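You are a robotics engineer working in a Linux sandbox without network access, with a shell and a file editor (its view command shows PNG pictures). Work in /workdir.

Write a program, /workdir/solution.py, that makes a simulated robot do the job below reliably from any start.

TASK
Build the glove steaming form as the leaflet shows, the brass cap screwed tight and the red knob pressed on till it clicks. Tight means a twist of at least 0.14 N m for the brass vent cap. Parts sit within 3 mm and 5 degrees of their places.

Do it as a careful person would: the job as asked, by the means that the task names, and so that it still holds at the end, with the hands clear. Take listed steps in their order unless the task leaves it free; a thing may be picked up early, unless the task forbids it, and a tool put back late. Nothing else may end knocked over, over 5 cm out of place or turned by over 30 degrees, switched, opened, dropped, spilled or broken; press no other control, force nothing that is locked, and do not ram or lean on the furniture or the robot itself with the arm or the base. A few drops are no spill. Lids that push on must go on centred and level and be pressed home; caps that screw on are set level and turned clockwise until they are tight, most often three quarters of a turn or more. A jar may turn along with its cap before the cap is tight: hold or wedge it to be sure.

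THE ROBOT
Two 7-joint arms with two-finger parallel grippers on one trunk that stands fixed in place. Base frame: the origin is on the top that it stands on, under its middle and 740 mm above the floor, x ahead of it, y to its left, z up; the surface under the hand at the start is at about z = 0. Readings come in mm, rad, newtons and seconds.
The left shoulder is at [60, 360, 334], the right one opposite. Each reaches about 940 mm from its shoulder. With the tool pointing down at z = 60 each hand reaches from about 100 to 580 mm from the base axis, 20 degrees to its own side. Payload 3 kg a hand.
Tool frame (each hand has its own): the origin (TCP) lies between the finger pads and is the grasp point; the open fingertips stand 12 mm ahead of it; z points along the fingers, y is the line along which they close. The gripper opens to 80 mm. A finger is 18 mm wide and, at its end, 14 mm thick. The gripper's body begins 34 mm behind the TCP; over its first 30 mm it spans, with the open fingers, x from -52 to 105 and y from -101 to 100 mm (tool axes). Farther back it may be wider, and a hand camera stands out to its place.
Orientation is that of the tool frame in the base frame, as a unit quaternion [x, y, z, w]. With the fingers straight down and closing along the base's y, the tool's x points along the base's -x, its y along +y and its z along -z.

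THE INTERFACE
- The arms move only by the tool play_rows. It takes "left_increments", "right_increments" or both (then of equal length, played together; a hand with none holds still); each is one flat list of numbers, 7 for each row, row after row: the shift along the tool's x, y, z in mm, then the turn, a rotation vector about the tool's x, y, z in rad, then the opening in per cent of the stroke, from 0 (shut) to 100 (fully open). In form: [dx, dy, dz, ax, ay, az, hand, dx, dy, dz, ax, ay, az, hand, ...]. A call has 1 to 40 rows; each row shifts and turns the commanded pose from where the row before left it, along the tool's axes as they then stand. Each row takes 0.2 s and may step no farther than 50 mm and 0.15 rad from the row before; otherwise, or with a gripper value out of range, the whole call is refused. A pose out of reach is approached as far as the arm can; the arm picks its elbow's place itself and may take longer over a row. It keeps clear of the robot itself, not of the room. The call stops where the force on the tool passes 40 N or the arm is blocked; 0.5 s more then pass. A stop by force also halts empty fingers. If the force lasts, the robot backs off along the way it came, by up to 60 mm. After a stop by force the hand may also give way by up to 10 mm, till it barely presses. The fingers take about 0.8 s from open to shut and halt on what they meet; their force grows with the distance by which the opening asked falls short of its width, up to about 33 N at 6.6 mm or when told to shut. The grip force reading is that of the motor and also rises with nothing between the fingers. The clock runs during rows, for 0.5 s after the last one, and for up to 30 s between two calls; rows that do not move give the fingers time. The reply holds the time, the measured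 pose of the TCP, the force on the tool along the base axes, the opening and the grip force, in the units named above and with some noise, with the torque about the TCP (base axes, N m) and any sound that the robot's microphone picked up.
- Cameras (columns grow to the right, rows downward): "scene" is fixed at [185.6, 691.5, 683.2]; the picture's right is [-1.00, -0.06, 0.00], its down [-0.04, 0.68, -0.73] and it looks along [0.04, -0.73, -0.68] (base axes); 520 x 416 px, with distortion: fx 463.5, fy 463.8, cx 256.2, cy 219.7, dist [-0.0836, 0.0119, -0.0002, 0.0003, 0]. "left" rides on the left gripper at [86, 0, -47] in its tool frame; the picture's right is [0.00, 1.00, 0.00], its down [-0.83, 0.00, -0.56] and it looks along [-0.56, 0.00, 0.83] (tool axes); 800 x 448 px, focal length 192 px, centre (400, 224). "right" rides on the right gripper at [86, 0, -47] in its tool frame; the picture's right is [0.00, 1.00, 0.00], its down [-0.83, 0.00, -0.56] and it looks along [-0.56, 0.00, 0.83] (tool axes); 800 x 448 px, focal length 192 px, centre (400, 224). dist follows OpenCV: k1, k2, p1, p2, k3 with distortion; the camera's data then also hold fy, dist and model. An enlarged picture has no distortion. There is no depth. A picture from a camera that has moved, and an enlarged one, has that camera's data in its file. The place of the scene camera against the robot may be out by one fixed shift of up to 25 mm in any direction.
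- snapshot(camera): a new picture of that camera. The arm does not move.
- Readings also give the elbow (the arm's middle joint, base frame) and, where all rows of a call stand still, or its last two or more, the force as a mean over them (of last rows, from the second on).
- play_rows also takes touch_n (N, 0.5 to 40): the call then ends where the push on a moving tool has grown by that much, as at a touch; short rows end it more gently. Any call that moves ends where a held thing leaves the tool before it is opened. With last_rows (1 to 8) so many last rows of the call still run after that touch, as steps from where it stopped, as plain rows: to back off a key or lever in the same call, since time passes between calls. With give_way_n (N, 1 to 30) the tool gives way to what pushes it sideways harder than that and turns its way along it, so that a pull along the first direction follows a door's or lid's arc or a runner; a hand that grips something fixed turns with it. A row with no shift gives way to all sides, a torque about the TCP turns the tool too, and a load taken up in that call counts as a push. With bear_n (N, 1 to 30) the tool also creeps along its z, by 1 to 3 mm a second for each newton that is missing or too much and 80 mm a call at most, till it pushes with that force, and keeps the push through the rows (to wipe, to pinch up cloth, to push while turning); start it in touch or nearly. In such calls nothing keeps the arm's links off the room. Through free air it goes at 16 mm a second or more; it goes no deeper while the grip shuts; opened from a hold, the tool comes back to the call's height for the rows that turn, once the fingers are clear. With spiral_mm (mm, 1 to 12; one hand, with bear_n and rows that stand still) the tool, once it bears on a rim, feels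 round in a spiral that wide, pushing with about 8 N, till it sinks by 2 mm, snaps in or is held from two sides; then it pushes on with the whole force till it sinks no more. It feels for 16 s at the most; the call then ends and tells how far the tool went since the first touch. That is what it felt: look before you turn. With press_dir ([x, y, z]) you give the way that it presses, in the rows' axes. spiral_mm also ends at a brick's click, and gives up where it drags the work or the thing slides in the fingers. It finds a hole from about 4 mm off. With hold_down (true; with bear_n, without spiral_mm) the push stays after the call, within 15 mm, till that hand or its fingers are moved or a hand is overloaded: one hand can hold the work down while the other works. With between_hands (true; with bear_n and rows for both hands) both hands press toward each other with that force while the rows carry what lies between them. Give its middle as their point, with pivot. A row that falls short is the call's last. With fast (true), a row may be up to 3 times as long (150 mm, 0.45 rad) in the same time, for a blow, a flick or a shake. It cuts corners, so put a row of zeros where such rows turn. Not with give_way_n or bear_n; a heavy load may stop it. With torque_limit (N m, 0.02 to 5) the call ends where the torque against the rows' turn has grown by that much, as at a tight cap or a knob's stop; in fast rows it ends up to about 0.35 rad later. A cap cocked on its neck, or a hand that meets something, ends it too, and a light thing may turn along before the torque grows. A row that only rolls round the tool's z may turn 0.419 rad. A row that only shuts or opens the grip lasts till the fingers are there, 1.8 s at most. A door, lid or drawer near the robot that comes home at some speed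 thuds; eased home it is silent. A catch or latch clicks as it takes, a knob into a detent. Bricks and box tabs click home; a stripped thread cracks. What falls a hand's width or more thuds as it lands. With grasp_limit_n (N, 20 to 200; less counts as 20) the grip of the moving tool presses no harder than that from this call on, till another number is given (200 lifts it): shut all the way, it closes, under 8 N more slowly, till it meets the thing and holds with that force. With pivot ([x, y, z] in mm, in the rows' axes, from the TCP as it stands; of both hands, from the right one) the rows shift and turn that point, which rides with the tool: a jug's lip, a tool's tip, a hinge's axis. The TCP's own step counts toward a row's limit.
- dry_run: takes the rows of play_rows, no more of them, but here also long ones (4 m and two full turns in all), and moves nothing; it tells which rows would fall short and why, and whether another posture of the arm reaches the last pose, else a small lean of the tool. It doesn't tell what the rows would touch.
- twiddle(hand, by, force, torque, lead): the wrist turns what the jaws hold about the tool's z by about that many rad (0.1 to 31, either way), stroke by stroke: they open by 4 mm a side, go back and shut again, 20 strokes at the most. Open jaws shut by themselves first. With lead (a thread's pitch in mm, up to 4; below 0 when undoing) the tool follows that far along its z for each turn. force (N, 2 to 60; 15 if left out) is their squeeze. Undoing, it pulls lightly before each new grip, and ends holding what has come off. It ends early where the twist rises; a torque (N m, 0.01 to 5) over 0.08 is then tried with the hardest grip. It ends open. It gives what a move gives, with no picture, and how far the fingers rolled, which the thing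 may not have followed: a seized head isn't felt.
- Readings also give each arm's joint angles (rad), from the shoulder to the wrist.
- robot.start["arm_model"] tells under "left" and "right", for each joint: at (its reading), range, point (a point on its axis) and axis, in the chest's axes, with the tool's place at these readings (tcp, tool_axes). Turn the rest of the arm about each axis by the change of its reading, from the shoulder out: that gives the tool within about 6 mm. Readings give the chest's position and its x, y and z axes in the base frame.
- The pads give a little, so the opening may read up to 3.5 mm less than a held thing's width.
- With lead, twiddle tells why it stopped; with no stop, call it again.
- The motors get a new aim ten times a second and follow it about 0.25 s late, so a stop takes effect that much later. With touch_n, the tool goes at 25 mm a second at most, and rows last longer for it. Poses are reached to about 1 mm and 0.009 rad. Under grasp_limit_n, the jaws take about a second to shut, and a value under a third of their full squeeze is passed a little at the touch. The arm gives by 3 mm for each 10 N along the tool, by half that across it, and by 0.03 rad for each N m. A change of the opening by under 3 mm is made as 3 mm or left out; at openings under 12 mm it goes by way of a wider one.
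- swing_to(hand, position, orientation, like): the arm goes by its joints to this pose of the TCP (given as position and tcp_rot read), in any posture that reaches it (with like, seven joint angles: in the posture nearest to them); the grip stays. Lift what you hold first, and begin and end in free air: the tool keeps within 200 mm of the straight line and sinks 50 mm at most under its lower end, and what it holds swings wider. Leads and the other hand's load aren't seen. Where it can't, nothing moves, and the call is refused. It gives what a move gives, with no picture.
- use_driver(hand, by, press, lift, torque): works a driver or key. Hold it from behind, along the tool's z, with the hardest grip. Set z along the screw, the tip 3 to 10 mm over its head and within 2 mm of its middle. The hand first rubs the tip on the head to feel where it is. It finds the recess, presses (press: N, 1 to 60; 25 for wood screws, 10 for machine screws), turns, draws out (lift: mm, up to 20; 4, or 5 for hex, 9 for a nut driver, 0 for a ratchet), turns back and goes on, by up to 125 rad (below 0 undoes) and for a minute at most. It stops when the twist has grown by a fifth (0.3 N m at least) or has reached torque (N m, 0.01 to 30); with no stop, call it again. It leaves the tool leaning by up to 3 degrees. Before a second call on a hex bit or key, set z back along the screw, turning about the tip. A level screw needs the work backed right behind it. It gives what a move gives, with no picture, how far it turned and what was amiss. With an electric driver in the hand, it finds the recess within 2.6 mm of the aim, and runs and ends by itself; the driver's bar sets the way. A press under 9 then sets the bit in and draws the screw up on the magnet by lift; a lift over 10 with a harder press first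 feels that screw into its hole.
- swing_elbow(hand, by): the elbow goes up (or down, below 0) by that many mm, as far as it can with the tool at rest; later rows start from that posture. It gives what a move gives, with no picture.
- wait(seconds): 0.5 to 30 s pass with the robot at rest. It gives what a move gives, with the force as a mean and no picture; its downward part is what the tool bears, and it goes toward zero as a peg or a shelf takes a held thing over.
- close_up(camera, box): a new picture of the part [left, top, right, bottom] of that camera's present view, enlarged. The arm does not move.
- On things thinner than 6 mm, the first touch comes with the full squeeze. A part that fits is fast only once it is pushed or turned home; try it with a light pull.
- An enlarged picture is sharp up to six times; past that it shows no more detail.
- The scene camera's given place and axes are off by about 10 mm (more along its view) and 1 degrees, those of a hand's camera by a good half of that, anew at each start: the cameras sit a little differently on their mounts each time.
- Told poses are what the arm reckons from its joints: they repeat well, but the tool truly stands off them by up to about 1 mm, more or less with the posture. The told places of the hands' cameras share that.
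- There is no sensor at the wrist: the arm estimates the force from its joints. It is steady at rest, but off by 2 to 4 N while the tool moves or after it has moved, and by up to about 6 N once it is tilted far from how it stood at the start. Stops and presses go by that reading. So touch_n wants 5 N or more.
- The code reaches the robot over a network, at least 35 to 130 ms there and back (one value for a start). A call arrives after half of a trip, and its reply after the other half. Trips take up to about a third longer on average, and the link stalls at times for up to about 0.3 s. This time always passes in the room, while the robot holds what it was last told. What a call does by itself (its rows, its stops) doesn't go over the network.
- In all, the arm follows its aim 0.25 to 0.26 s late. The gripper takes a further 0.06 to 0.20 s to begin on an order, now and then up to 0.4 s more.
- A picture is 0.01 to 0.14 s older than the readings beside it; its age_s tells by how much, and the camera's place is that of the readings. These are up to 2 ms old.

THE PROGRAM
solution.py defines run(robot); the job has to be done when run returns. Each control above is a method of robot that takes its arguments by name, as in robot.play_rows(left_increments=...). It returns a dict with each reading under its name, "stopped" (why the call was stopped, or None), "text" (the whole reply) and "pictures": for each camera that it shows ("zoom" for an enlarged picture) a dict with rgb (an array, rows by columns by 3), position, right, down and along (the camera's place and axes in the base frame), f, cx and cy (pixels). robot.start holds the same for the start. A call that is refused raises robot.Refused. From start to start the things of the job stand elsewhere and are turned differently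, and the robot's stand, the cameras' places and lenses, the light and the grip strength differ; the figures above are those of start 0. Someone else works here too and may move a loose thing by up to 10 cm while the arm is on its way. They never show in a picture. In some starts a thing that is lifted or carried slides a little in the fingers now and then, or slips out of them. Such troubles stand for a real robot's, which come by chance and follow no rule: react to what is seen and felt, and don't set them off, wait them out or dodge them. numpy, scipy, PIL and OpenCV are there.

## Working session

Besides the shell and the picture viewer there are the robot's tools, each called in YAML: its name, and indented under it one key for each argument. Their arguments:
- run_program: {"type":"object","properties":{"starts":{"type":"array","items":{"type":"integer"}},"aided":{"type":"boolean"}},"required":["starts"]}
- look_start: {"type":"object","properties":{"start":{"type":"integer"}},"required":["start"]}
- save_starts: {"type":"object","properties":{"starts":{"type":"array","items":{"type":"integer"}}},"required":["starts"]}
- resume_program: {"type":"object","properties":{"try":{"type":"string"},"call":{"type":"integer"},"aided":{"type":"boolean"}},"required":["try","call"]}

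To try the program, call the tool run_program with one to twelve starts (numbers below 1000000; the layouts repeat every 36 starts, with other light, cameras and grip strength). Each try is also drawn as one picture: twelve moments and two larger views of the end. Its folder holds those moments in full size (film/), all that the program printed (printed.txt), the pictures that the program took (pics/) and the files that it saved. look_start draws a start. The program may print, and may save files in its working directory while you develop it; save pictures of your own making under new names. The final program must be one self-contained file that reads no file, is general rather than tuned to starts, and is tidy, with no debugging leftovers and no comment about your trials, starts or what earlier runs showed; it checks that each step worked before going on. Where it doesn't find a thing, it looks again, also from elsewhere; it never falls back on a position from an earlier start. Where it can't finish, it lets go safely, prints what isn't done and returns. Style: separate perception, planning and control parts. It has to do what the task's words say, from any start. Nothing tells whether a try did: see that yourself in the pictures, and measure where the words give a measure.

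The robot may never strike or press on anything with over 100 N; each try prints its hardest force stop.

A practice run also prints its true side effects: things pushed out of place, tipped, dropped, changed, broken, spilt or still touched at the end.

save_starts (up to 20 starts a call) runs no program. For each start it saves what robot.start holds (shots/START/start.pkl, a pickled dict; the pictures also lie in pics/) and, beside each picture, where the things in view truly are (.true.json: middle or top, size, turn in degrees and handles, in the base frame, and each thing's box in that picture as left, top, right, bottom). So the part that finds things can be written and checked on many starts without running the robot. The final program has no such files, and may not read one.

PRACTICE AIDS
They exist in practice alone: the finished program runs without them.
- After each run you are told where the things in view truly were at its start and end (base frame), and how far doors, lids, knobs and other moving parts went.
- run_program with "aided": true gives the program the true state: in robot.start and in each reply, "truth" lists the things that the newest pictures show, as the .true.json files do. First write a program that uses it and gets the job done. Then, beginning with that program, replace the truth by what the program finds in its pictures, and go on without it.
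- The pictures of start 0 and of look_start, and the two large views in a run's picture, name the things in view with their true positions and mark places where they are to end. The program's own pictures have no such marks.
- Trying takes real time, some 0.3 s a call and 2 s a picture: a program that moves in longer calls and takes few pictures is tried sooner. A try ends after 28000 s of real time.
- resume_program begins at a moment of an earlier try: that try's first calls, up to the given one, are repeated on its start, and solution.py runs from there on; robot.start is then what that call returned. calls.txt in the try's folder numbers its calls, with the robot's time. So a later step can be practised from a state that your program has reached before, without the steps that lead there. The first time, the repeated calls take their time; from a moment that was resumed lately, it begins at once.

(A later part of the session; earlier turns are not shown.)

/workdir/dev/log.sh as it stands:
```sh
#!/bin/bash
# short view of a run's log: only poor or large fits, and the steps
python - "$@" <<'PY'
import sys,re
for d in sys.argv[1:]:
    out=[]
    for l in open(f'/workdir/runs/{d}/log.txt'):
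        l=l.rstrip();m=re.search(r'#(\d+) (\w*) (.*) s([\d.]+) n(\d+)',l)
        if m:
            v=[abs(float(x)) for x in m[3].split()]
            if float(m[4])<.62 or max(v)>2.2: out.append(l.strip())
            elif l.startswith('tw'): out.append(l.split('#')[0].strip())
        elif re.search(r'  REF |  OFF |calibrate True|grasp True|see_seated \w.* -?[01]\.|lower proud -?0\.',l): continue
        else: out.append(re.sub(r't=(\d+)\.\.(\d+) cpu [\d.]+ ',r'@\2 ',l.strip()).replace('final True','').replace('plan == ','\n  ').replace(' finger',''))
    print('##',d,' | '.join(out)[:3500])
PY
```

run_program:
  starts: [53,51,89,87]

```text
start 53: the program ran to its end; ended at 3064 s after 1798 calls; force stops 0; side effects: none; picture: runs/044_start53/film.png
truly, at the start (base frame, mm): glove form base middle [127.0, -181.0, 49.0], turned 160.0 degrees; cuff block middle [142.0, -13.0, 23.0], turned 98.0 degrees; palm plate middle [317.0, 31.0, 41.0], turned 179.0 degrees; medium finger middle [348.0, -340.0, 46.0], turned -85.0 degrees; long finger middle [331.0, -161.0, 53.0], turned -85.0 degrees; medium finger middle [339.0, -250.0, 46.0], turned -85.0 degrees; short finger middle [339.0, -21.0, 31.0], turned 2.0 degrees; thick thumb middle [339.0, -451.0, 11.0], turned 28.0 degrees; valve knob middle [391.0, -87.0, 9.0], turned -37.0 degrees; brass vent cap middle [444.0, -280.0, 8.0], turned -5.0 degrees; banded glove pair middle [582.0, -485.0, 30.0], turned -91.0 degrees; banded glove pair middle [590.0, -329.0, 30.0], turned -86.0 degrees; banded glove pair middle [577.0, -478.0, 10.0], turned -97.0 degrees; banded glove pair middle [591.0, -330.0, 10.0], turned -84.0 degrees; finger rack middle [339.0, -250.0, 11.0], turned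 -85.0 degrees; leaflet middle [545.0, 366.0, 133.0], turned -99.0 degrees
truly, at the end (base frame, mm): glove form base middle [127.0, -180.0, 49.0], turned 160.0 degrees; cuff block middle [110.0, -228.0, 47.0], turned 160.0 degrees; palm plate middle [317.0, 31.0, 41.0], turned 179.0 degrees; medium finger middle [348.0, -340.0, 46.0], turned -85.0 degrees; long finger middle [331.0, -161.0, 53.0], turned -85.0 degrees; medium finger middle [339.0, -250.0, 46.0], turned -85.0 degrees; short finger middle [339.0, -21.0, 31.0], turned 2.0 degrees; thick thumb middle [339.0, -451.0, 11.0], turned 28.0 degrees; valve knob middle [205.0, -167.0, 41.0], turned -57.0 degrees; brass vent cap middle [77.0, -119.0, 38.0], turned -56.0 degrees
Stopped: the palm does not get to its place. Not done: palm, thumb, short finger, medium finger, medium finger, long finger.

start 51: the program ran to its end; ended at 1518 s after 816 calls; force stops 0; side effects: none; picture: runs/044_start51/film.png
truly, at the start (base frame, mm): glove form base middle [261.0, -157.0, 49.0], turned 16.0 degrees; cuff block middle [161.0, 10.0, 23.0], turned -89.0 degrees; palm plate middle [346.0, 110.0, 41.0], turned -99.0 degrees; medium finger middle [338.0, -476.0, 46.0], turned -62.0 degrees; long finger middle [254.0, -317.0, 53.0], turned -62.0 degrees; medium finger middle [296.0, -396.0, 46.0], turned -62.0 degrees; short finger middle [248.0, -615.0, 31.0], turned -39.0 degrees; thick thumb middle [453.0, -262.0, 11.0], turned -87.0 degrees; brass vent cap middle [176.0, -365.0, 8.0], turned 137.0 degrees; finger rack middle [296.0, -396.0, 11.0], turned -62.0 degrees; leaflet middle [577.0, 158.0, 133.0], turned -91.0 degrees; banded glove pair middle [590.0, -529.0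, 30.0], turned -86.0 degrees; banded glove pair middle [591.0, -530.0, 10.0], turned -84.0 degrees; banded glove pair middle [582.0, -685.0, 30.0], turned -91.0 degrees; banded glove pair middle [577.0, -678.0, 10.0], turned -97.0 degrees
truly, at the end (base frame, mm): glove form base middle [261.0, -157.0, 49.0], turned 16.0 degrees; cuff block middle [247.0, -109.0, 47.0], turned 16.0 degrees; palm plate middle [196.0, 10.0, 12.0], turned -139.0 degrees; medium finger middle [344.0, -486.0, 46.0], turned -86.0 degrees; long finger middle [459.0, -139.0, 9.0], turned -45.0 degrees; medium finger middle [281.0, 302.0, 9.0], turned 90.0 degrees; short finger middle [248.0, -615.0, 31.0], turned -39.0 degrees; thick thumb middle [453.0, -262.0, 11.0], turned -87.0 degrees; valve knob middle [207.0, -214.0, 41.0], turned 118.0 degrees; brass vent cap middle [337.0, -176.0, 38.0], turned -11.0 degrees
the cap did not come between the fingers. / the left arm was stopped: stopped (left hand): the held thin / the left arm was stopped: stopped (left hand): the held thin / no hand can get at the palm. / no palm was found. / the palm did not come between the fingers. / the palm slid in the fingers. / the right arm was stopped: stopped (right hand): the held th / something is in the way to the palm. / something is in the way to the palm. / something is in the way to the palm. / the palm is not in the fingers. / Stopped: the left hand was stopped: stopped in row 4 (left hand): the held thing left the tool; the commanded pose is now the measured one. Not done:

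start 89: the program ran to its end; ended at 3102 s after 1596 calls; force stops 0; side effects: none; picture: runs/044_start89/film.png
truly, at the start (base frame, mm): glove form base middle [127.0, -181.0, 49.0], turned 160.0 degrees; palm plate middle [317.0, 31.0, 41.0], turned 179.0 degrees; medium finger middle [348.0, -340.0, 46.0], turned -85.0 degrees; long finger middle [331.0, -161.0, 53.0], turned -85.0 degrees; medium finger middle [339.0, -250.0, 46.0], turned -85.0 degrees; short finger middle [339.0, -21.0, 31.0], turned 2.0 degrees; thick thumb middle [339.0, -451.0, 11.0], turned 28.0 degrees; valve knob middle [391.0, -87.0, 9.0], turned -37.0 degrees; brass vent cap middle [444.0, -280.0, 8.0], turned -5.0 degrees; banded glove pair middle [582.0, -485.0, 30.0], turned -91.0 degrees; banded glove pair middle [577.0, -478.0, 10.0], turned -97.0 degrees; banded glove pair middle [590.0, -329.0, 30.0], turned -86.0 degrees; banded glove pair middle [591.0, -330.0, 10.0], turned -84.0 degrees; finger rack middle [339.0, -250.0, 11.0], turned -85.0 degrees; leaflet middle [545.0, 366.0, 133.0], turned -99.0 degrees
truly, at the end (base frame, mm): glove form base middle [127.0, -181.0, 49.0], turned 160.0 degrees; cuff block middle [109.0, -228.0, 47.0], turned 160.0 degrees; medium finger middle [348.0, -340.0, 46.0], turned -85.0 degrees; long finger middle [331.0, -161.0, 53.0], turned -85.0 degrees; medium finger middle [339.0, -250.0, 46.0], turned -85.0 degrees; thick thumb middle [339.0, -451.0, 11.0], turned 28.0 degrees; brass vent cap middle [77.0, -119.0, 38.0], turned -55.0 degrees
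Stopped: the palm does not get to its place. Not done: palm, thumb, short finger, medium finger, medium finger, long finger.

start 87: the program ran to its end; ended at 1061 s after 642 calls; force stops 0; side effects: none; picture: runs/044_start87/film.png
truly, at the start (base frame, mm): glove form base middle [261.0, -157.0, 49.0], turned 16.0 degrees; palm plate middle [346.0, 110.0, 41.0], turned -99.0 degrees; medium finger middle [338.0, -476.0, 46.0], turned -62.0 degrees; long finger middle [254.0, -317.0, 53.0], turned -62.0 degrees; medium finger middle [296.0, -396.0, 46.0], turned -62.0 degrees; short finger middle [248.0, -615.0, 31.0], turned -39.0 degrees; thick thumb middle [453.0, -262.0, 11.0], turned -87.0 degrees; valve knob middle [152.0, -582.0, 9.0], turned 28.0 degrees; brass vent cap middle [176.0, -365.0, 8.0], turned 137.0 degrees; banded glove pair middle [590.0, -529.0, 30.0], turned -86.0 degrees; leaflet middle [577.0, 158.0, 133.0], turned -91.0 degrees; finger rack middle [296.0, -396.0, 11.0], turned -62.0 degrees; banded glove pair middle [591.0, -530.0, 10.0], turned -84.0 degrees; banded glove pair middle [582.0, -685.0, 30.0], turned -91.0 degrees; banded glove pair middle [577.0, -678.0, 10.0], turned -97.0 degrees
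truly, at the end (base frame, mm): glove form base middle [261.0, -157.0, 49.0], turned 16.0 degrees; cuff block middle [247.0, -109.0, 47.0], turned 16.0 degrees; palm plate middle [236.0, -112.0, 110.0], turned 16.0 degrees; medium finger middle [257.0, -106.0, 175.0], turned -57.0 degrees; long finger middle [238.0, -111.0, 182.0], turned -91.0 degrees; medium finger middle [219.0, -117.0, 175.0], turned 33.0 degrees; short finger middle [276.0, -101.0, 166.0], turned 68.0 degrees; thick thumb middle [196.0, -124.0, 128.0], turned 15.0 degrees; valve knob middle [206.0, -214.0, 42.0], turned 118.0 degrees; brass vent cap middle [337.0, -177.0, 38.0], turned 45.0 degrees
the right hand was stopped: stopped in row 4 (right hand): t / The form is built.
```

```bash
cd /workdir; sed -n '/== base/,$p' runs/044_start53/log.txt | head -12 | cut -c1-330; dev/log.sh 044_start51 | cut -c1-3600; dev/log.sh 044_start87 | cut -c1-900
```

```text
t=500..500 cpu 51.3 plan == base  left tilt -52 cost 10.2 final False
  REF l [ 0.49  0.54  0.74  1.37 -0.44  1.84 -0.74] [ 0.55  1.26  1.02  1.32 -0.19  1.43 -1.99] [ 169. -276.  112.] it found no way there; nothing moved
  REF l [ 0.51  0.91  0.9   1.35 -0.33  1.64 -1.36] [ 0.55  1.26  1.02  1.32 -0.19  1.43 -1.99] [ 169. -276.  112.] it found no way there; nothing moved
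  REF l [ 0.53  1.09  0.96  1.33 -0.26  1.54 -1.68] [ 0.55  1.26  1.02  1.32 -0.19  1.43 -1.99] [ 169. -276.  112.] it found no way there; nothing moved
    #32 form 1.0 -0.7 -0.1 -0.0 -0.0 0.2 s0.80 n106
    noreach [ 170.06 -276.88   51.99] [ 0.6  -0.16 -0.79] [ 0.53  1.23  1.03  1.33 -0.23  1.46 -1.91] left hand would fall short: row 1 (row 1: the arm would meet the robot's body; short by 17.0 mm and 0.087 rad; no clear posture reaches the last pose from here; it does with the tool turned by [-0.314
t=500..544 cpu 0.8 grasp False w=79.6
t=544..544 cpu 51.6 plan == base  left tilt -52 cost 10.5 final False
  REF l [ 0.53  1.23  1.03  1.33 -0.23  1.45 -1.91] [ 0.61  1.17  0.9   1.31 -0.09  1.4  -2.03] [ 182. -282.  111.] it found no way there; nothing moved
  REF l [ 0.53  1.23  1.03  1.33 -0.23  1.45 -1.91] [ 0.57  1.2   0.96  1.32 -0.16  1.43 -1.97] [ 181. -276.  116.] it found no way there; nothing moved
  REF l [ 0.53  1.23  1.03  1.33 -0.23  1.45 -1.91] [ 0.55  1.22  1.    1.32 -0.19  1.44 -1.94] [ 181. -274.  119.] it found no way there; nothing moved
  REF l [ 0.53  1.23  1.03  1.33 -0.23  1.45 -1.91] [ 0.57  1.2   0.96  1.32 -0.16  1.43 -1.97] [ 181. -276.  116.] it found no way there; nothing moved
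## 044_start51 @23 survey | @23 
  rack  right tilt 45 cost 17.9 final False | @72 slide | @87 survey | @87 
  long  left tilt -52 cost 4.5 final False | @146 set_aside | @146 
  cap  left tilt 55* cost 9.4  | noreach [ 188.71 -382.6    19.68] [-0.5  -0.29  0.82] [0.68 1.17 0.78 1.4  0.31 0.75 1.25] left hand would fall short: row 1 (row 1: the arm would meet the robot's body; short by 11.0 mm and 0.105 rad; another posture of the arm reaches the last pose) | @162 grasp False w=79.9 | @162 
  cap  left tilt 50* cost 10.2  | noreach [ 188.67 -383.05   17.36] [-0.56 -0.32  0.77] [0.67 1.2  0.81 1.4  0.17 0.68 1.39] left hand would fall short: row 1 (row 1: the arm would meet the robot's body; short by 14.0 mm and 0.052 rad; another posture of the arm reaches the last pose) | @199 grasp False w=79.9 | @199 
  cap  left tilt 50* cost 11.4  | noreach [ 188.69 -382.67   19.83] [-0.56 -0.32  0.77] [0.66 1.22 0.84 1.4  0.11 0.66 1.44] left hand would fall short: row 1 (row 1: the arm would meet the robot's body; short by 17.0 mm and 0.052 rad; another posture of the arm reaches the last pose) | @236 grasp False w=79.9 | @236 
  cap  right tilt 55* cost 11.4  | noreach [ 188.85 -382.71   19.57] [-0.5  -0.29  0.82] [ 0.32  0.06 -0.18  2.93 -0.29  1.07 -0.07] right hand would fall short: row 1 (row 1: the arm would meet the robot's body; short by 12.0 mm and 0.07 rad; another posture of the arm reaches the last pose) | @280 grasp False w=79.9 | @280 
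  medium  right tilt -52 cost 5.0 final False | @347 set_aside | @347 
  cap  right tilt 55* cost 13.4 final False | Trying again: the cap did not come between thes. | @424 survey | @424 
  cap  left tilt 55* cost 13.3 final False | #15 loose 0.0 -0.2 -0.0 -0.0 -0.0 0.0 s0.53 n25 | #16 loose -0.5 0.2 -0.0 -0.0 -0.0 0.0 s0.54 n31 | #17 held -4.5 0.0 2.6 -0.0 0.3 -0.0 s0.93 n26 | @490 lower proud -4.3 | tw0.00 @493 set_aside | @493 
  cap  left tilt 0 cost 2.2  | #20 loose -0.1 0.7 -0.0 0.0 -0.0 0.0 s0.60 n30 | @497 grasp False w=79.9 | @497 
  cap upside down right tilt 150 cost 8.4 final False | @524 grasp False w=79.9 | @524 
  cap  left tilt 0 cost 3.0  | @559 lower proud 4.5 | tw-0.03 | #31 seated 0.3 -0.3 3.7 0.6 0.4 -0.0 s0.78 n35 | @562 see_seated cap 3.7 | tw0.03     t=720 l [ 337. -176.   46.] F=[-2.9, -1.1, -2.2] w=42.2 heard='' the twist at the wrist rose to the torque asked for | tw0.28 @728 screw | @730 
  knob  right tilt 53 cost 6.6  | t=796 l [ 207. -214.   63.] F=[-1.5, -0.1, -0.2] w=0.0 heard='snap' stopped in row 21 (left hand): the force on the tool changed by as much as was asked; the | @798 press 0.8 True | @798 
  cuff  left tilt 30 cost 5.6  | t=816 l [171.  -0. 119.] F=[-1.9, 0.3, -0.8] w=13.9 heard='' stopped (left hand): the held thing left the tool; the commanded pose is now the measured | Trying again: the left arm was stopped: stopped (left hand): the held thing left the tool; the commanded pose is now the measured one. | @834 survey | @834 
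  cuff lying back right tilt -90 cost 4.1 final False | #43 loose 0.4 1.0 0.0 -0.0 0.0 1.6 s0.51 n41 | #44 loose -0.8 0.0 -0.0 0.0 -0.0 -1.2 s0.27 n28 | #45 loose 0.9 2.3 0.0 -0.0 0.0 1.7 s0.45 n47 | @865 grasp False w=79.9 | @865 
  cuff lying right tilt -90 cost 3.0 final False | #48 loose -0.3 -0.3 0.0 -0.0 0.0 0.0 s0.46 n48 | #49 loose 0.3 -0.3 0.0 -0.0 0.0 1.5 s0.25 n26 | #50 loose -0.5 -0.5 0.1 -0.0 0.0 -0.7 s0.47 n38 | @902 set_aside | @902 
  cuff lying right tilt 67 cost 2.5  | #54 loose 0.6 1.4 0.0 -0.0 -0.0 -4.1 s0.57 n59 | #55 loose -0.2 
## 044_start87 @22 survey | @22 
  rack  right tilt 45 cost 17.8 final False | @70 slide | @86 survey | @86 
  long  left tilt -52 cost 4.5 final False | @147 set_aside | @147 
  cap  left tilt 55* cost 9.5  | noreach [ 189.28 -382.28   19.72] [-0.5  -0.29  0.82] [0.65 1.18 0.82 1.41 0.29 0.72 1.31] left hand would fall short: row 1 (row 1: the arm would meet the robot's body; short by 13.0 mm and 0.052 rad; another posture of the arm reaches the last pose) | @162 grasp False w=80.0 | @162 
  cap  left tilt 50* cost 10.5  | noreach [ 189.32 -382.31   17.43] [-0.56 -0.32  0.77] [0.66 1.18 0.81 1.41 0.29 0.72 1.31] left hand would fall short: row 1, 4 (row 1: the arm would meet the robot's body; short by 13.0 mm and 0.052 rad; another posture of the arm reaches the last pose) | @199 grasp False w=80.0 | @199 
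  cap  left tilt 50* cost 11.5  | noreach [ 189.25 -382.54   19.95] [-0.56 -0.32  0.77] [0.66 1.18 0.81 1.41 0.29 0.72 1.31] left hand would fall short: row 1, 3, 4 (row 1: the arm would meet the robot's body; short by 12.0 mm and 0.052 rad; another posture of the arm reaches the last pose) | @235 grasp False w=80.0 | @235 
  cap  right tilt 55* cost 11.8  | noreach [ 189.   -382.32   19.74] [-0.5  -0.29  0.82] [ 0.34  0.06 -0.2   2.93 -0.29  1.07 -0.07] right hand would fall short: row 1 (row 1: the arm would meet the robot's body; short by 12.0 mm and 0.07 rad; another posture of the arm reaches the last pose) | @280 grasp False w=79.8 | @280 
  medium  right tilt -52 cost 5.0 final False | @347 set_aside | @347 
  cap  right tilt 55* cost 13.4 final False | tw-0.01 @413 set_aside | @413 
  cap  left tilt 0 cost 2.9  | @448 lower proud 4.3 | tw-0.08 | #24 seated 0.2 0.2 4.2 0.3 0.0 -0.0 s0.84 n41 | @451 see_seated cap 4.2 | tw0.00     t=618 l [ 338. -176.   45.] F=[-1.6, -0.7, 1.0] w=43.3 heard='' the twist at the wrist rose to the torque asked for | tw0.43 @625 screw | @627 
  knob  right tilt 53 cost 6.6  | @665 lower proud 10.2 | t=669 r [ 208. -215.   52.] F=[-1.1, -0.8, -1.3] w=31.1 heard='' stopped in row 8 (right hand): it sank and bears again, or is held from two sides; the com | t=685 r [ 206. -214.   67.] F=[1.4, -0.2, -1.0] w=0.0 heard='' stopped in row 11 (right hand): the arm was blocked (arm near the robot's body); the comma | t=689 r [ 207. -214.   64.] F=[-0.2, 2.3, 2.2] w=0.0 heard='' stopped in row 13 (right hand): the arm was blocked (hand on something outside); the comma | @690 press 2.0 False | @690 
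  cuff  right tilt 45 cost 4.9  | t=707 r [164.   9. 101.] F=[-0.1, -1.2, -1.9] w=4.2 heard='' stopped in row 4 (right hand): the held thing left the tool; the commanded pose is now the | Trying again: the right hand was stopped: stopped in row 4 (right hand): the held thing left the tool; the commanded pose is now the measured one. | @722 survey | @722 
  cuff  left tilt 0 cost 5.4  | #36 loose -0.3 0.6 -0.0 0.0 0.0 0.2 s0.45 n34 | #37 loose 3.5 -1.6 -0.0 0.0 -0.0 -0.6 s0.28 n21 | #38 loose -0.5 0.7 -0.3 -0.0 -0.0 0.2 s0.56 n58 | @778 
  palm  left tilt 0 cost 1.4  | @814 
  thumb lying left tilt 75 cost 3.8 final False | @864 set_aside | @864 
  thumb  left tilt 15 cost 2.0  | @904 
  short  right tilt 30 cost 2.3  | @943 
  medium  right tilt 45 cost 1.8  | @977 
  medium lying right tilt 60 cost 2.6  | @1013 
  long lying right tilt 60 cost 3.6  | @1051 lower proud 6.2 | The form is built.
```

```bash
cd /workdir; ls; wc -l src/*.py
```

```text
dev
pics
runs
shots
solution.py
src
start0
    92 src/a_geometry.py
   123 src/b_shapes.py
   198 src/c_parts.py
   322 src/d_vision.py
   312 src/e_world.py
   108 src/f_kinematics.py
   228 src/g_room.py
   476 src/h_grasps.py
   168 src/i_control.py
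   415 src/j_job.py
  2442 total
```

```bash
cd /workdir; cat src/j_job.py
```

```text
# =============================================================================
# Control: the job
# =============================================================================

TIGHT = 0.17                # N m: the twist that the cap has to bear, with a margin
VIEWS = ({"left": ((230, 270), (300, 0)), "right": ((300, -240), (220, -500))},
         {"left": ((330, 140), (200, -90)), "right": ((220, -170), (370, -420))})


class Job:
    """Builds the form step by step, one hand at a time."""

    def __init__(self, robot):
        self.hands = {name: Hand(robot, name) for name in HANDS}
        self.world, self.done, self.surveys, self.lost = World(), 0, 0, True
        self.planner = Planner(self.world, {name: hand.arm for name, hand in self.hands.items()})
        self.active = self.hands[HANDS[0]]

    # ---- getting about

    def other(self, hand):
        return self.hands[HANDS[hand.name == HANDS[0]]]

    def swing(self, hand, joints):
        """Go to a posture by a clear way; False if there is none."""
        if np.abs(hand.joints - joints).max() < 0.02:
            return True
        other = self.other(hand)
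        room = Room(hand.arm, self.world.solids() + arm_solids(other.arm, other.joints))
        way = room.route(hand.joints, joints, hand.width, hand.load)
        for stop in way or ():
            hand.swing(stop)
        return way is not None

    def park(self, hand):
        joints = self.planner.parks[hand.name]
        return np.abs(hand.joints - joints).max() < 0.2 or self.swing(hand, joints)

    def travel(self, hand, joints):
        other = self.other(hand)
        parked = self.park(other) or self.park(hand) and self.park(other)
        self.active, self.planner.favourite = hand, hand.name
        if not (parked and self.swing(hand, joints)):
            raise Trouble(f"there is no clear way for the {hand.name} arm")

    # ---- looking

    def prepare(self):
        """Lift the hands over the leaflet and find their cameras' true places."""
        for hand in self.hands.values():
            hand.order = 100.0
            hand.rise(max(0.0, 400 - hand.tool[2, 3]))
        for hand in self.hands.values():
            for _ in range(4):
                if hand.calibrate():
                    break
                hand.move(hand.tool @ pose(rotation=turn(Z, 0.4 * hand.arm.side)))
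            else:
                raise Trouble(f"the {hand.name} camera does not show its fingers")

    def survey(self):
        """Look over the whole table, from other places than the last time."""
        views, places = {}, VIEWS[self.surveys % len(VIEWS)]
        self.surveys += 1
        for hand in (self.active, self.other(self.active)):
            hand.own_view.frame = hand.own_view.tool @ hand.mount
            views[hand] = [hand.own_view]
            for x, y in places[hand.name]:
                self.travel(hand, self.planner.viewpoint(hand.name, x, y))
                views[hand].append(hand.overview())
        wanted = [kind for kind, _, _ in STEPS[len(self.world.mounted):]]
        for hand in self.hands.values():
            if hand.part:
                wanted.remove(hand.part.kind)
        missing = self.world.update(list(views.values()), wanted)
        if missing:
            raise Lost(f"the {missing[0]} was not found")
        for hand in views:
            hand.mount = hand.own_view.mount
        self.lost = False

    def see(self, hand, thing):
        """Look closely at a thing on the table."""
        if thing is self.world.base:
            return self.see_form(hand, (0, POST_ROW, PALM_FOOT))
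        picture = hand.look(carry(thing.frame, thing.shape.edges[:, :3]), 16, hand.jaws)
        twins = TWINS.get(thing.kind, []) if thing.kind in self.world.fallen else []
        found, *flipped = (find_on_table(Thing(thing.kind, thing.frame @ twin, CLOSE_SHAPES[thing.kind]), picture, self.world.solids(thing))
                           for twin in [np.eye(4)] + twins)
        found = max([found] + [other for other in flipped if other.merit > found.merit + 8], key=lambda each: each.merit)
        if found.share < CLEAR * (1 if thing.upright else 0.8):
            self.world.doubt(thing)
            raise Lost(f"the {thing.kind} is not where it was")
        thing.frame = found.frame

    def see_form(self, hand, seat):
        """Look closely at the form around one place on it, or at all of it if little shows there."""
        world, shape = self.world, self.world.form(self.done)
        unsure = [each for part in world.mounted[self.done:] for rise in (0, 10) for each in placed(pose(rise * Z), part.solids)]
        hiding = hand.holding + unsure + world.solids(world.base, *world.mounted)
        for span in (40, 110):
            picture = hand.look(carry(world.base.frame, seat + grid((-span, span), (-span, span), (0, 30))), 14, hand.jaws)
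            found = find_on_table(world.base, picture, hiding, shape)
            if found.share > 0.8 * CLEAR and found.count > 35:
                return world.move(world.base, found.frame)
        if len(visible_edges(shape, world.base.frame, picture, hiding)[0]) > 60:
            raise Lost("the base is not where it was")

    def see_held(self, hand):
        """Check that the hand still holds its part, and find out how."""
        part = hand.part
        if not hand.has_part:
            raise Lost(f"the {part.kind} is not in the fingers")
        picture = hand.look(carry(hand.held, part.shape.edges[:, :3]), 12)
        found = find_in_hand(part, hand.held, picture, hand.jaws + self.world.solids())
        if found.share > 0.8 * CLEAR:
            hand.grip = hand.grip.at(inverse(found.frame) @ picture.tool)

    def see_seated(self, part, seat):
        """How far a part on the form stands proud of its place; infinite if that does not show from here."""
        hand = self.active
        if np.linalg.norm(hand.tool[:3, 3] - part.middle) > 170:
            return np.inf
        hand.open_to(80)
        self.see_form(hand, seat)
        picture = hand.look(carry(part.frame, part.shape.edges[:, :3]), 16)
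        found = find_seated(part, picture, hand.jaws + self.world.solids(part))
        step = found.frame[:3, 3] - part.frame[:3, 3]
        return step[2] if found.share > CLEAR and np.linalg.norm(step[:2]) < 2.5 else np.inf

    # ---- handling a part

    def let_go(self, hand):
        hand.open_to(min(hand.grip.width + 12, hand.grip.opening))
        hand.part = hand.grip = None

    def grasp(self, plan):
        """Shut the fingers on or behind a thing; False if it stands otherwise than planned for, or is out of reach."""
        hand, thing, grip, planned = self.hands[plan.hand], plan.thing, plan.grip, plan.thing.frame
        self.planner.tried.append((hand.name, grip))
        hand.open_to(80)
        self.travel(hand, plan.pick.joints)
        self.see(hand, thing)
        if apart(planned, thing.frame) > 2.5:
            self.planner.tried.pop()
            return False
        tool = thing.frame @ inverse(planned) @ plan.pick.tool
        if not hand.can_reach(shifted(tool, HOVER * Z), tool):
            return False
        hand.open_to(grip.opening)
        hand.move(shifted(tool, (HOVER - 5) * Z))
        if not hand.ease(tool):
            self.world.fallen.add(thing.kind)
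            raise Lost(f"something is in the way to the {thing.kind}")
        hand.shut()
        for _ in range(2 * (grip.start is not grip.tool)):
            hand.open_to(grip.width + 6)
            hand.shut()
        if not -4.5 < hand.width - grip.width < 3:
            self.world.fallen.add(thing.kind)
            raise Lost(f"the {thing.kind} did not come between the fingers")
        hand.grip = grip.at(grip.tool @ inverse(tool) @ hand.tool)
        return True

    def lift(self, hand, part):
        self.world.loose.remove(part)
        hand.part, hand.tries = part, 0
        hand.rise(HOVER, pace=15.0)

    def slide(self, hand, thing, frame):
        """Drag or shove a thing toward a pose; the next survey tells where it came to rest."""
        start, self.lost = hand.tool, True
        self.world.fallen.add(thing.kind)
        free = hand.try_move(frame @ hand.grip.tool, pace=2.0, spin=0.03, touch_n=38 if thing is self.world.base else 15)
        self.world.move(thing, hand.held)
        self.let_go(hand)
        hand.move(shifted(hand.tool, 5 * unit(start[:3, 3] - hand.tool[:3, 3])), pace=3.0)
        hand.rise(HOVER)
        if not free:
            raise Lost(f"the {thing.kind} does not slide")

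    def lower(self, hand, frame, travel):
        """Lower the held part toward a pose till it touches; returns how far above that it stopped."""
        grip, above = hand.grip, shifted(frame, (travel + 4) * Z)
        hand.move(shifted(above @ grip.tool, 22 * Z))
        free = hand.ease(above @ grip.tool, 4.0)
        self.see_held(hand)
        if not free or apart(grip.tool, hand.grip.tool) > 3:
            hand.rise(20)
            raise Trouble(f"the {hand.part.kind} slid in the fingers")
        tool = frame @ hand.grip.tool
        hand.settle(shifted(tool, (travel + 3) * Z))
        if hand.try_move(shifted(tool, (travel - 4) * Z), pace=1.0, touch_n=8) and travel:
            hand.try_move(shifted(tool, -4 * Z), pace=2.0, touch_n=8)
        if not hand.has_part:
            raise Lost(f"the {hand.part.kind} left the fingers")
        return hand.held[2, 3] - frame[2, 3]

    def set_aside(self, hand, goal=None):
        """Put the held part down on the table."""
        self.see_held(hand)
        part = hand.part
        station = self.planner.put_down(hand.name, part, hand.grip, hand.joints, goal)
        if station.cost == np.inf:
            raise Trouble(f"there is no place to put the {part.kind} down")
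        self.travel(hand, station.joints)
        self.see_held(hand)
        self.lower(hand, station.part, 0.0)
        part.frame = station.rest
        self.let_go(hand)
        self.world.loose.append(part)
        hand.rise(station.rise + 15)

    def mount(self, hand, seat, travel):
        """Bring the held part onto its post or into its socket; put it down if this grip will not do."""
        self.see_held(hand)
        part, grip, base = hand.part, hand.grip, self.world.base.frame
        station = place_station(self.planner.room(hand.name), part, grip, self.planner.goal(seat, travel), hand.joints)
        hand.tries += 1
        if station.cost == np.inf or hand.tries > 4:
            return self.set_aside(hand)
        self.travel(hand, station.joints)
        self.see_held(hand)
        self.see_form(hand, seat)
        if max(apart(grip.tool, hand.grip.tool), apart(base, self.world.base.frame)) > 3:
            return
        frame = self.world.base.frame @ inverse(base) @ station.part
        if not hand.can_reach(frame @ hand.grip.tool):
            raise Lost(f"the {hand.name} arm does not reach the {part.kind}'s place from this side")
        proud = self.lower(hand, frame, travel)
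        if proud > travel - 2.5:
            hand.bear(10, spiral_mm=3)
            proud = hand.held[2, 3] - frame[2, 3]
        if not hand.has_part or not -3.3 < proud < travel - 2.5:
            self.world.fallen.add(part.kind)
            raise Trouble(f"the {part.kind} did not go on")
        if proud > 1.5 and part.kind not in DISCS:
            hand.try_move(shifted(frame @ hand.grip.tool, -8 * Z), pace=2.0, touch_n=22)
        self.let_go(hand)
        part.frame = self.world.base.frame @ pose(seat)
        self.world.mounted.append(part)
        hand.move(shifted(frame @ grip.tool, station.rise * Z))

    # ---- making a part fast

    def hover(self, part, seat, find):
        """Bring a hand over a part on the form, to the station that find gives for its room."""
        choices = [(find(self.planner.room(name, part), part, hand.joints), hand) for name, hand in self.hands.items()]
        station, hand = min(choices, key=lambda choice: choice[0].cost + (choice[1] is not self.active))
        if station.cost == np.inf:
            raise Trouble(f"no hand can get at the {part.kind} on the form")
        before = self.world.base.frame
        hand.open_to(80)
        self.travel(hand, station.joints)
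        self.see_form(hand, seat)
        if apart(before, self.world.base.frame) > 3:
            raise Trouble("the base has moved")
        station.tool = self.world.base.frame @ inverse(before) @ station.tool
        return hand, station

    def screw(self, cap, seat):
        """Turn the cap clockwise, stroke by stroke, till it bears the twist."""
        hand, station = self.hover(cap, seat, screw_station)
        hand.open_to(40)
        hand.move(shifted(station.tool, 25 * Z), shifted(station.tool, 3 * Z), pace=5.0, touch_n=10)
        for turned in np.arange(0, 11 * np.pi, station.stroke):
            start = shifted(station.tool, max(0.0, 3 - 0.2 * turned) * Z)
            hand.move(start)
            if hand.twiddle(station.stroke) and turned < 8.5 * np.pi:
                continue
            hand.move(start)
            if self.bears_twist(hand):
                hand.rise(station.rise)
                return
        raise Trouble("the cap does not get tight")

    def bears_twist(self, hand):
        """Twist the cap with the hardest grip; what the wrist is rid of as the jaws open is the twist that it bore."""
        hand.shut()
        if abs(hand.width - DISCS["cap"] + 1) > 3:
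            raise Trouble("the cap is not in the fingers")
        hand.move(hand.tool @ pose(rotation=turn(Z, 0.15)), spin=0.03)
        hand.wait()
        twist = hand.twist
        hand.open_to(40)
        return twist - hand.twist >= TIGHT

    def press(self, part, seat):
        """Feel for a part with the fingertips and, unless it is the cap, press it home.

        Returns how far it then stands proud, and whether it clicked."""
        hand, station = self.hover(part, seat, press_station)
        hand.open_to(station.opening)
        hand.move(shifted(station.tool, 20 * Z))
        if hand.try_move(shifted(station.tool, -5 * Z), pace=1.5, touch_n=7):
            self.world.mounted.remove(part)
            self.world.fallen.add(part.kind)
            raise Lost(f"the {part.kind} is not on the form")
        heard = hand.heard
        if part.kind != "cap" and not heard:
            hand.rise(2)
            hand.try_move(shifted(station.tool, -14 * Z), pace=0.7, touch_n=31)
            heard = hand.heard
        proud = hand.tool[2, 3] - station.tool[2, 3]
        hand.try_move(shifted(station.tool, (station.rise + 10) * Z))
        return proud, "snap" in heard or "click" in heard

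    def fasten(self, part, seat):
        """Screw or press a part home as it needs, and check by sight or by touch that it is."""
        proud, clicked = np.inf if part.kind == "knob" else self.see_seated(part, seat), False
        if part.kind == "cap":
            if proud == np.inf:
                self.press(part, seat)
            self.screw(part, seat)
            proud = self.see_seated(part, seat)
        if proud > 2:
            proud, clicked = self.press(part, seat)
        if proud > (3 if clicked else 2):
            raise Trouble(f"the {part.kind} is not home")

    # ---- the steps

    def fetch(self, part, seat, travel):
        """Take up a part, or first move it or something else so that it can be taken."""
        plan = self.planner.plan(part, seat, travel)
        if not plan.hand:
            raise Lost(f"no hand can get at the {part.kind}")
        if not self.grasp(plan):
            return
        if plan.goal.sliding:
            self.slide(self.active, plan.thing, plan.goal.frame)
        else:
            self.lift(self.active, plan.thing)
            if plan.goal.final:
                return
            self.set_aside(self.active, plan.goal)
        self.planner.tried.pop()

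    def advance(self):
        """Do the next piece of the present step."""
        kind, seat, travel = STEPS[self.done]
        world, hand = self.world, next((hand for hand in self.hands.values() if hand.part), None)
        part = next((thing for thing in world.loose if thing.kind == kind), None)
        if self.lost:
            self.survey()
        elif len(world.mounted) > self.done:
            self.fasten(world.mounted[-1], seat)
            self.done += 1
            self.planner.tried.clear()
        elif hand and hand.part.kind == kind:
            self.mount(hand, seat, travel)
        elif hand:
            self.set_aside(hand)
        elif part:
            self.fetch(part, seat, travel)
        else:
            world.fallen.add(kind)
            raise Lost(f"no {kind} was found")

    def back_off(self):
        """After a trouble: note what has left the fingers, and take the active hand straight up, out of the work."""
        for hand in self.hands.values():
            if hand.part and not hand.has_part:
                self.world.fallen.add(hand.part.kind)
                self.let_go(hand)
                self.lost = True
        hand = self.active
        if not hand.part and hand.width > 5 and hand.order == 0:
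            hand.open_to(hand.width + 10)
        for _ in range(8):
            if self.planner.room(hand.name).swing_gap(hand.joints[None], hand.width, hand.load)[0] > 15 and hand.tool[2, 3] > 70:
                break
            hand.try_move(shifted(hand.tool, 25 * Z), pace=10.0)

    def build(self):
        self.prepare()
        for step in range(len(STEPS)):
            troubles = 0
            for _ in range(60):
                try:
                    self.advance()
                except Trouble as trouble:
                    troubles += 1
                    if troubles > 10:
                        raise
                    print(f"Trying again: {trouble}.")
                    self.lost = self.lost or isinstance(trouble, Lost) or troubles % 3 == 0
                    self.back_off()
                if self.done > step:
                    break
            else:
                raise Trouble(f"the {STEPS[step][0]} does not get to its place")

    def finish(self):
        """Put down whatever is still held, and take the hands out of the way."""
        for hand in (self.active, self.other(self.active)):
            try:
                if hand.part:
                    self.set_aside(hand)
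                self.park(hand)
            except Trouble as trouble:
                print(f"The {hand.name} hand is not clear: {trouble}.")


def run(robot):
    job = Job(robot)
    try:
        job.build()
        print("The form is built.")
    except (Trouble, robot.Refused) as trouble:
        print(f"Stopped: {trouble}. Not done: {', '.join(kind for kind, _, _ in STEPS[job.done:])}.")
        job.back_off()
    job.finish()
```

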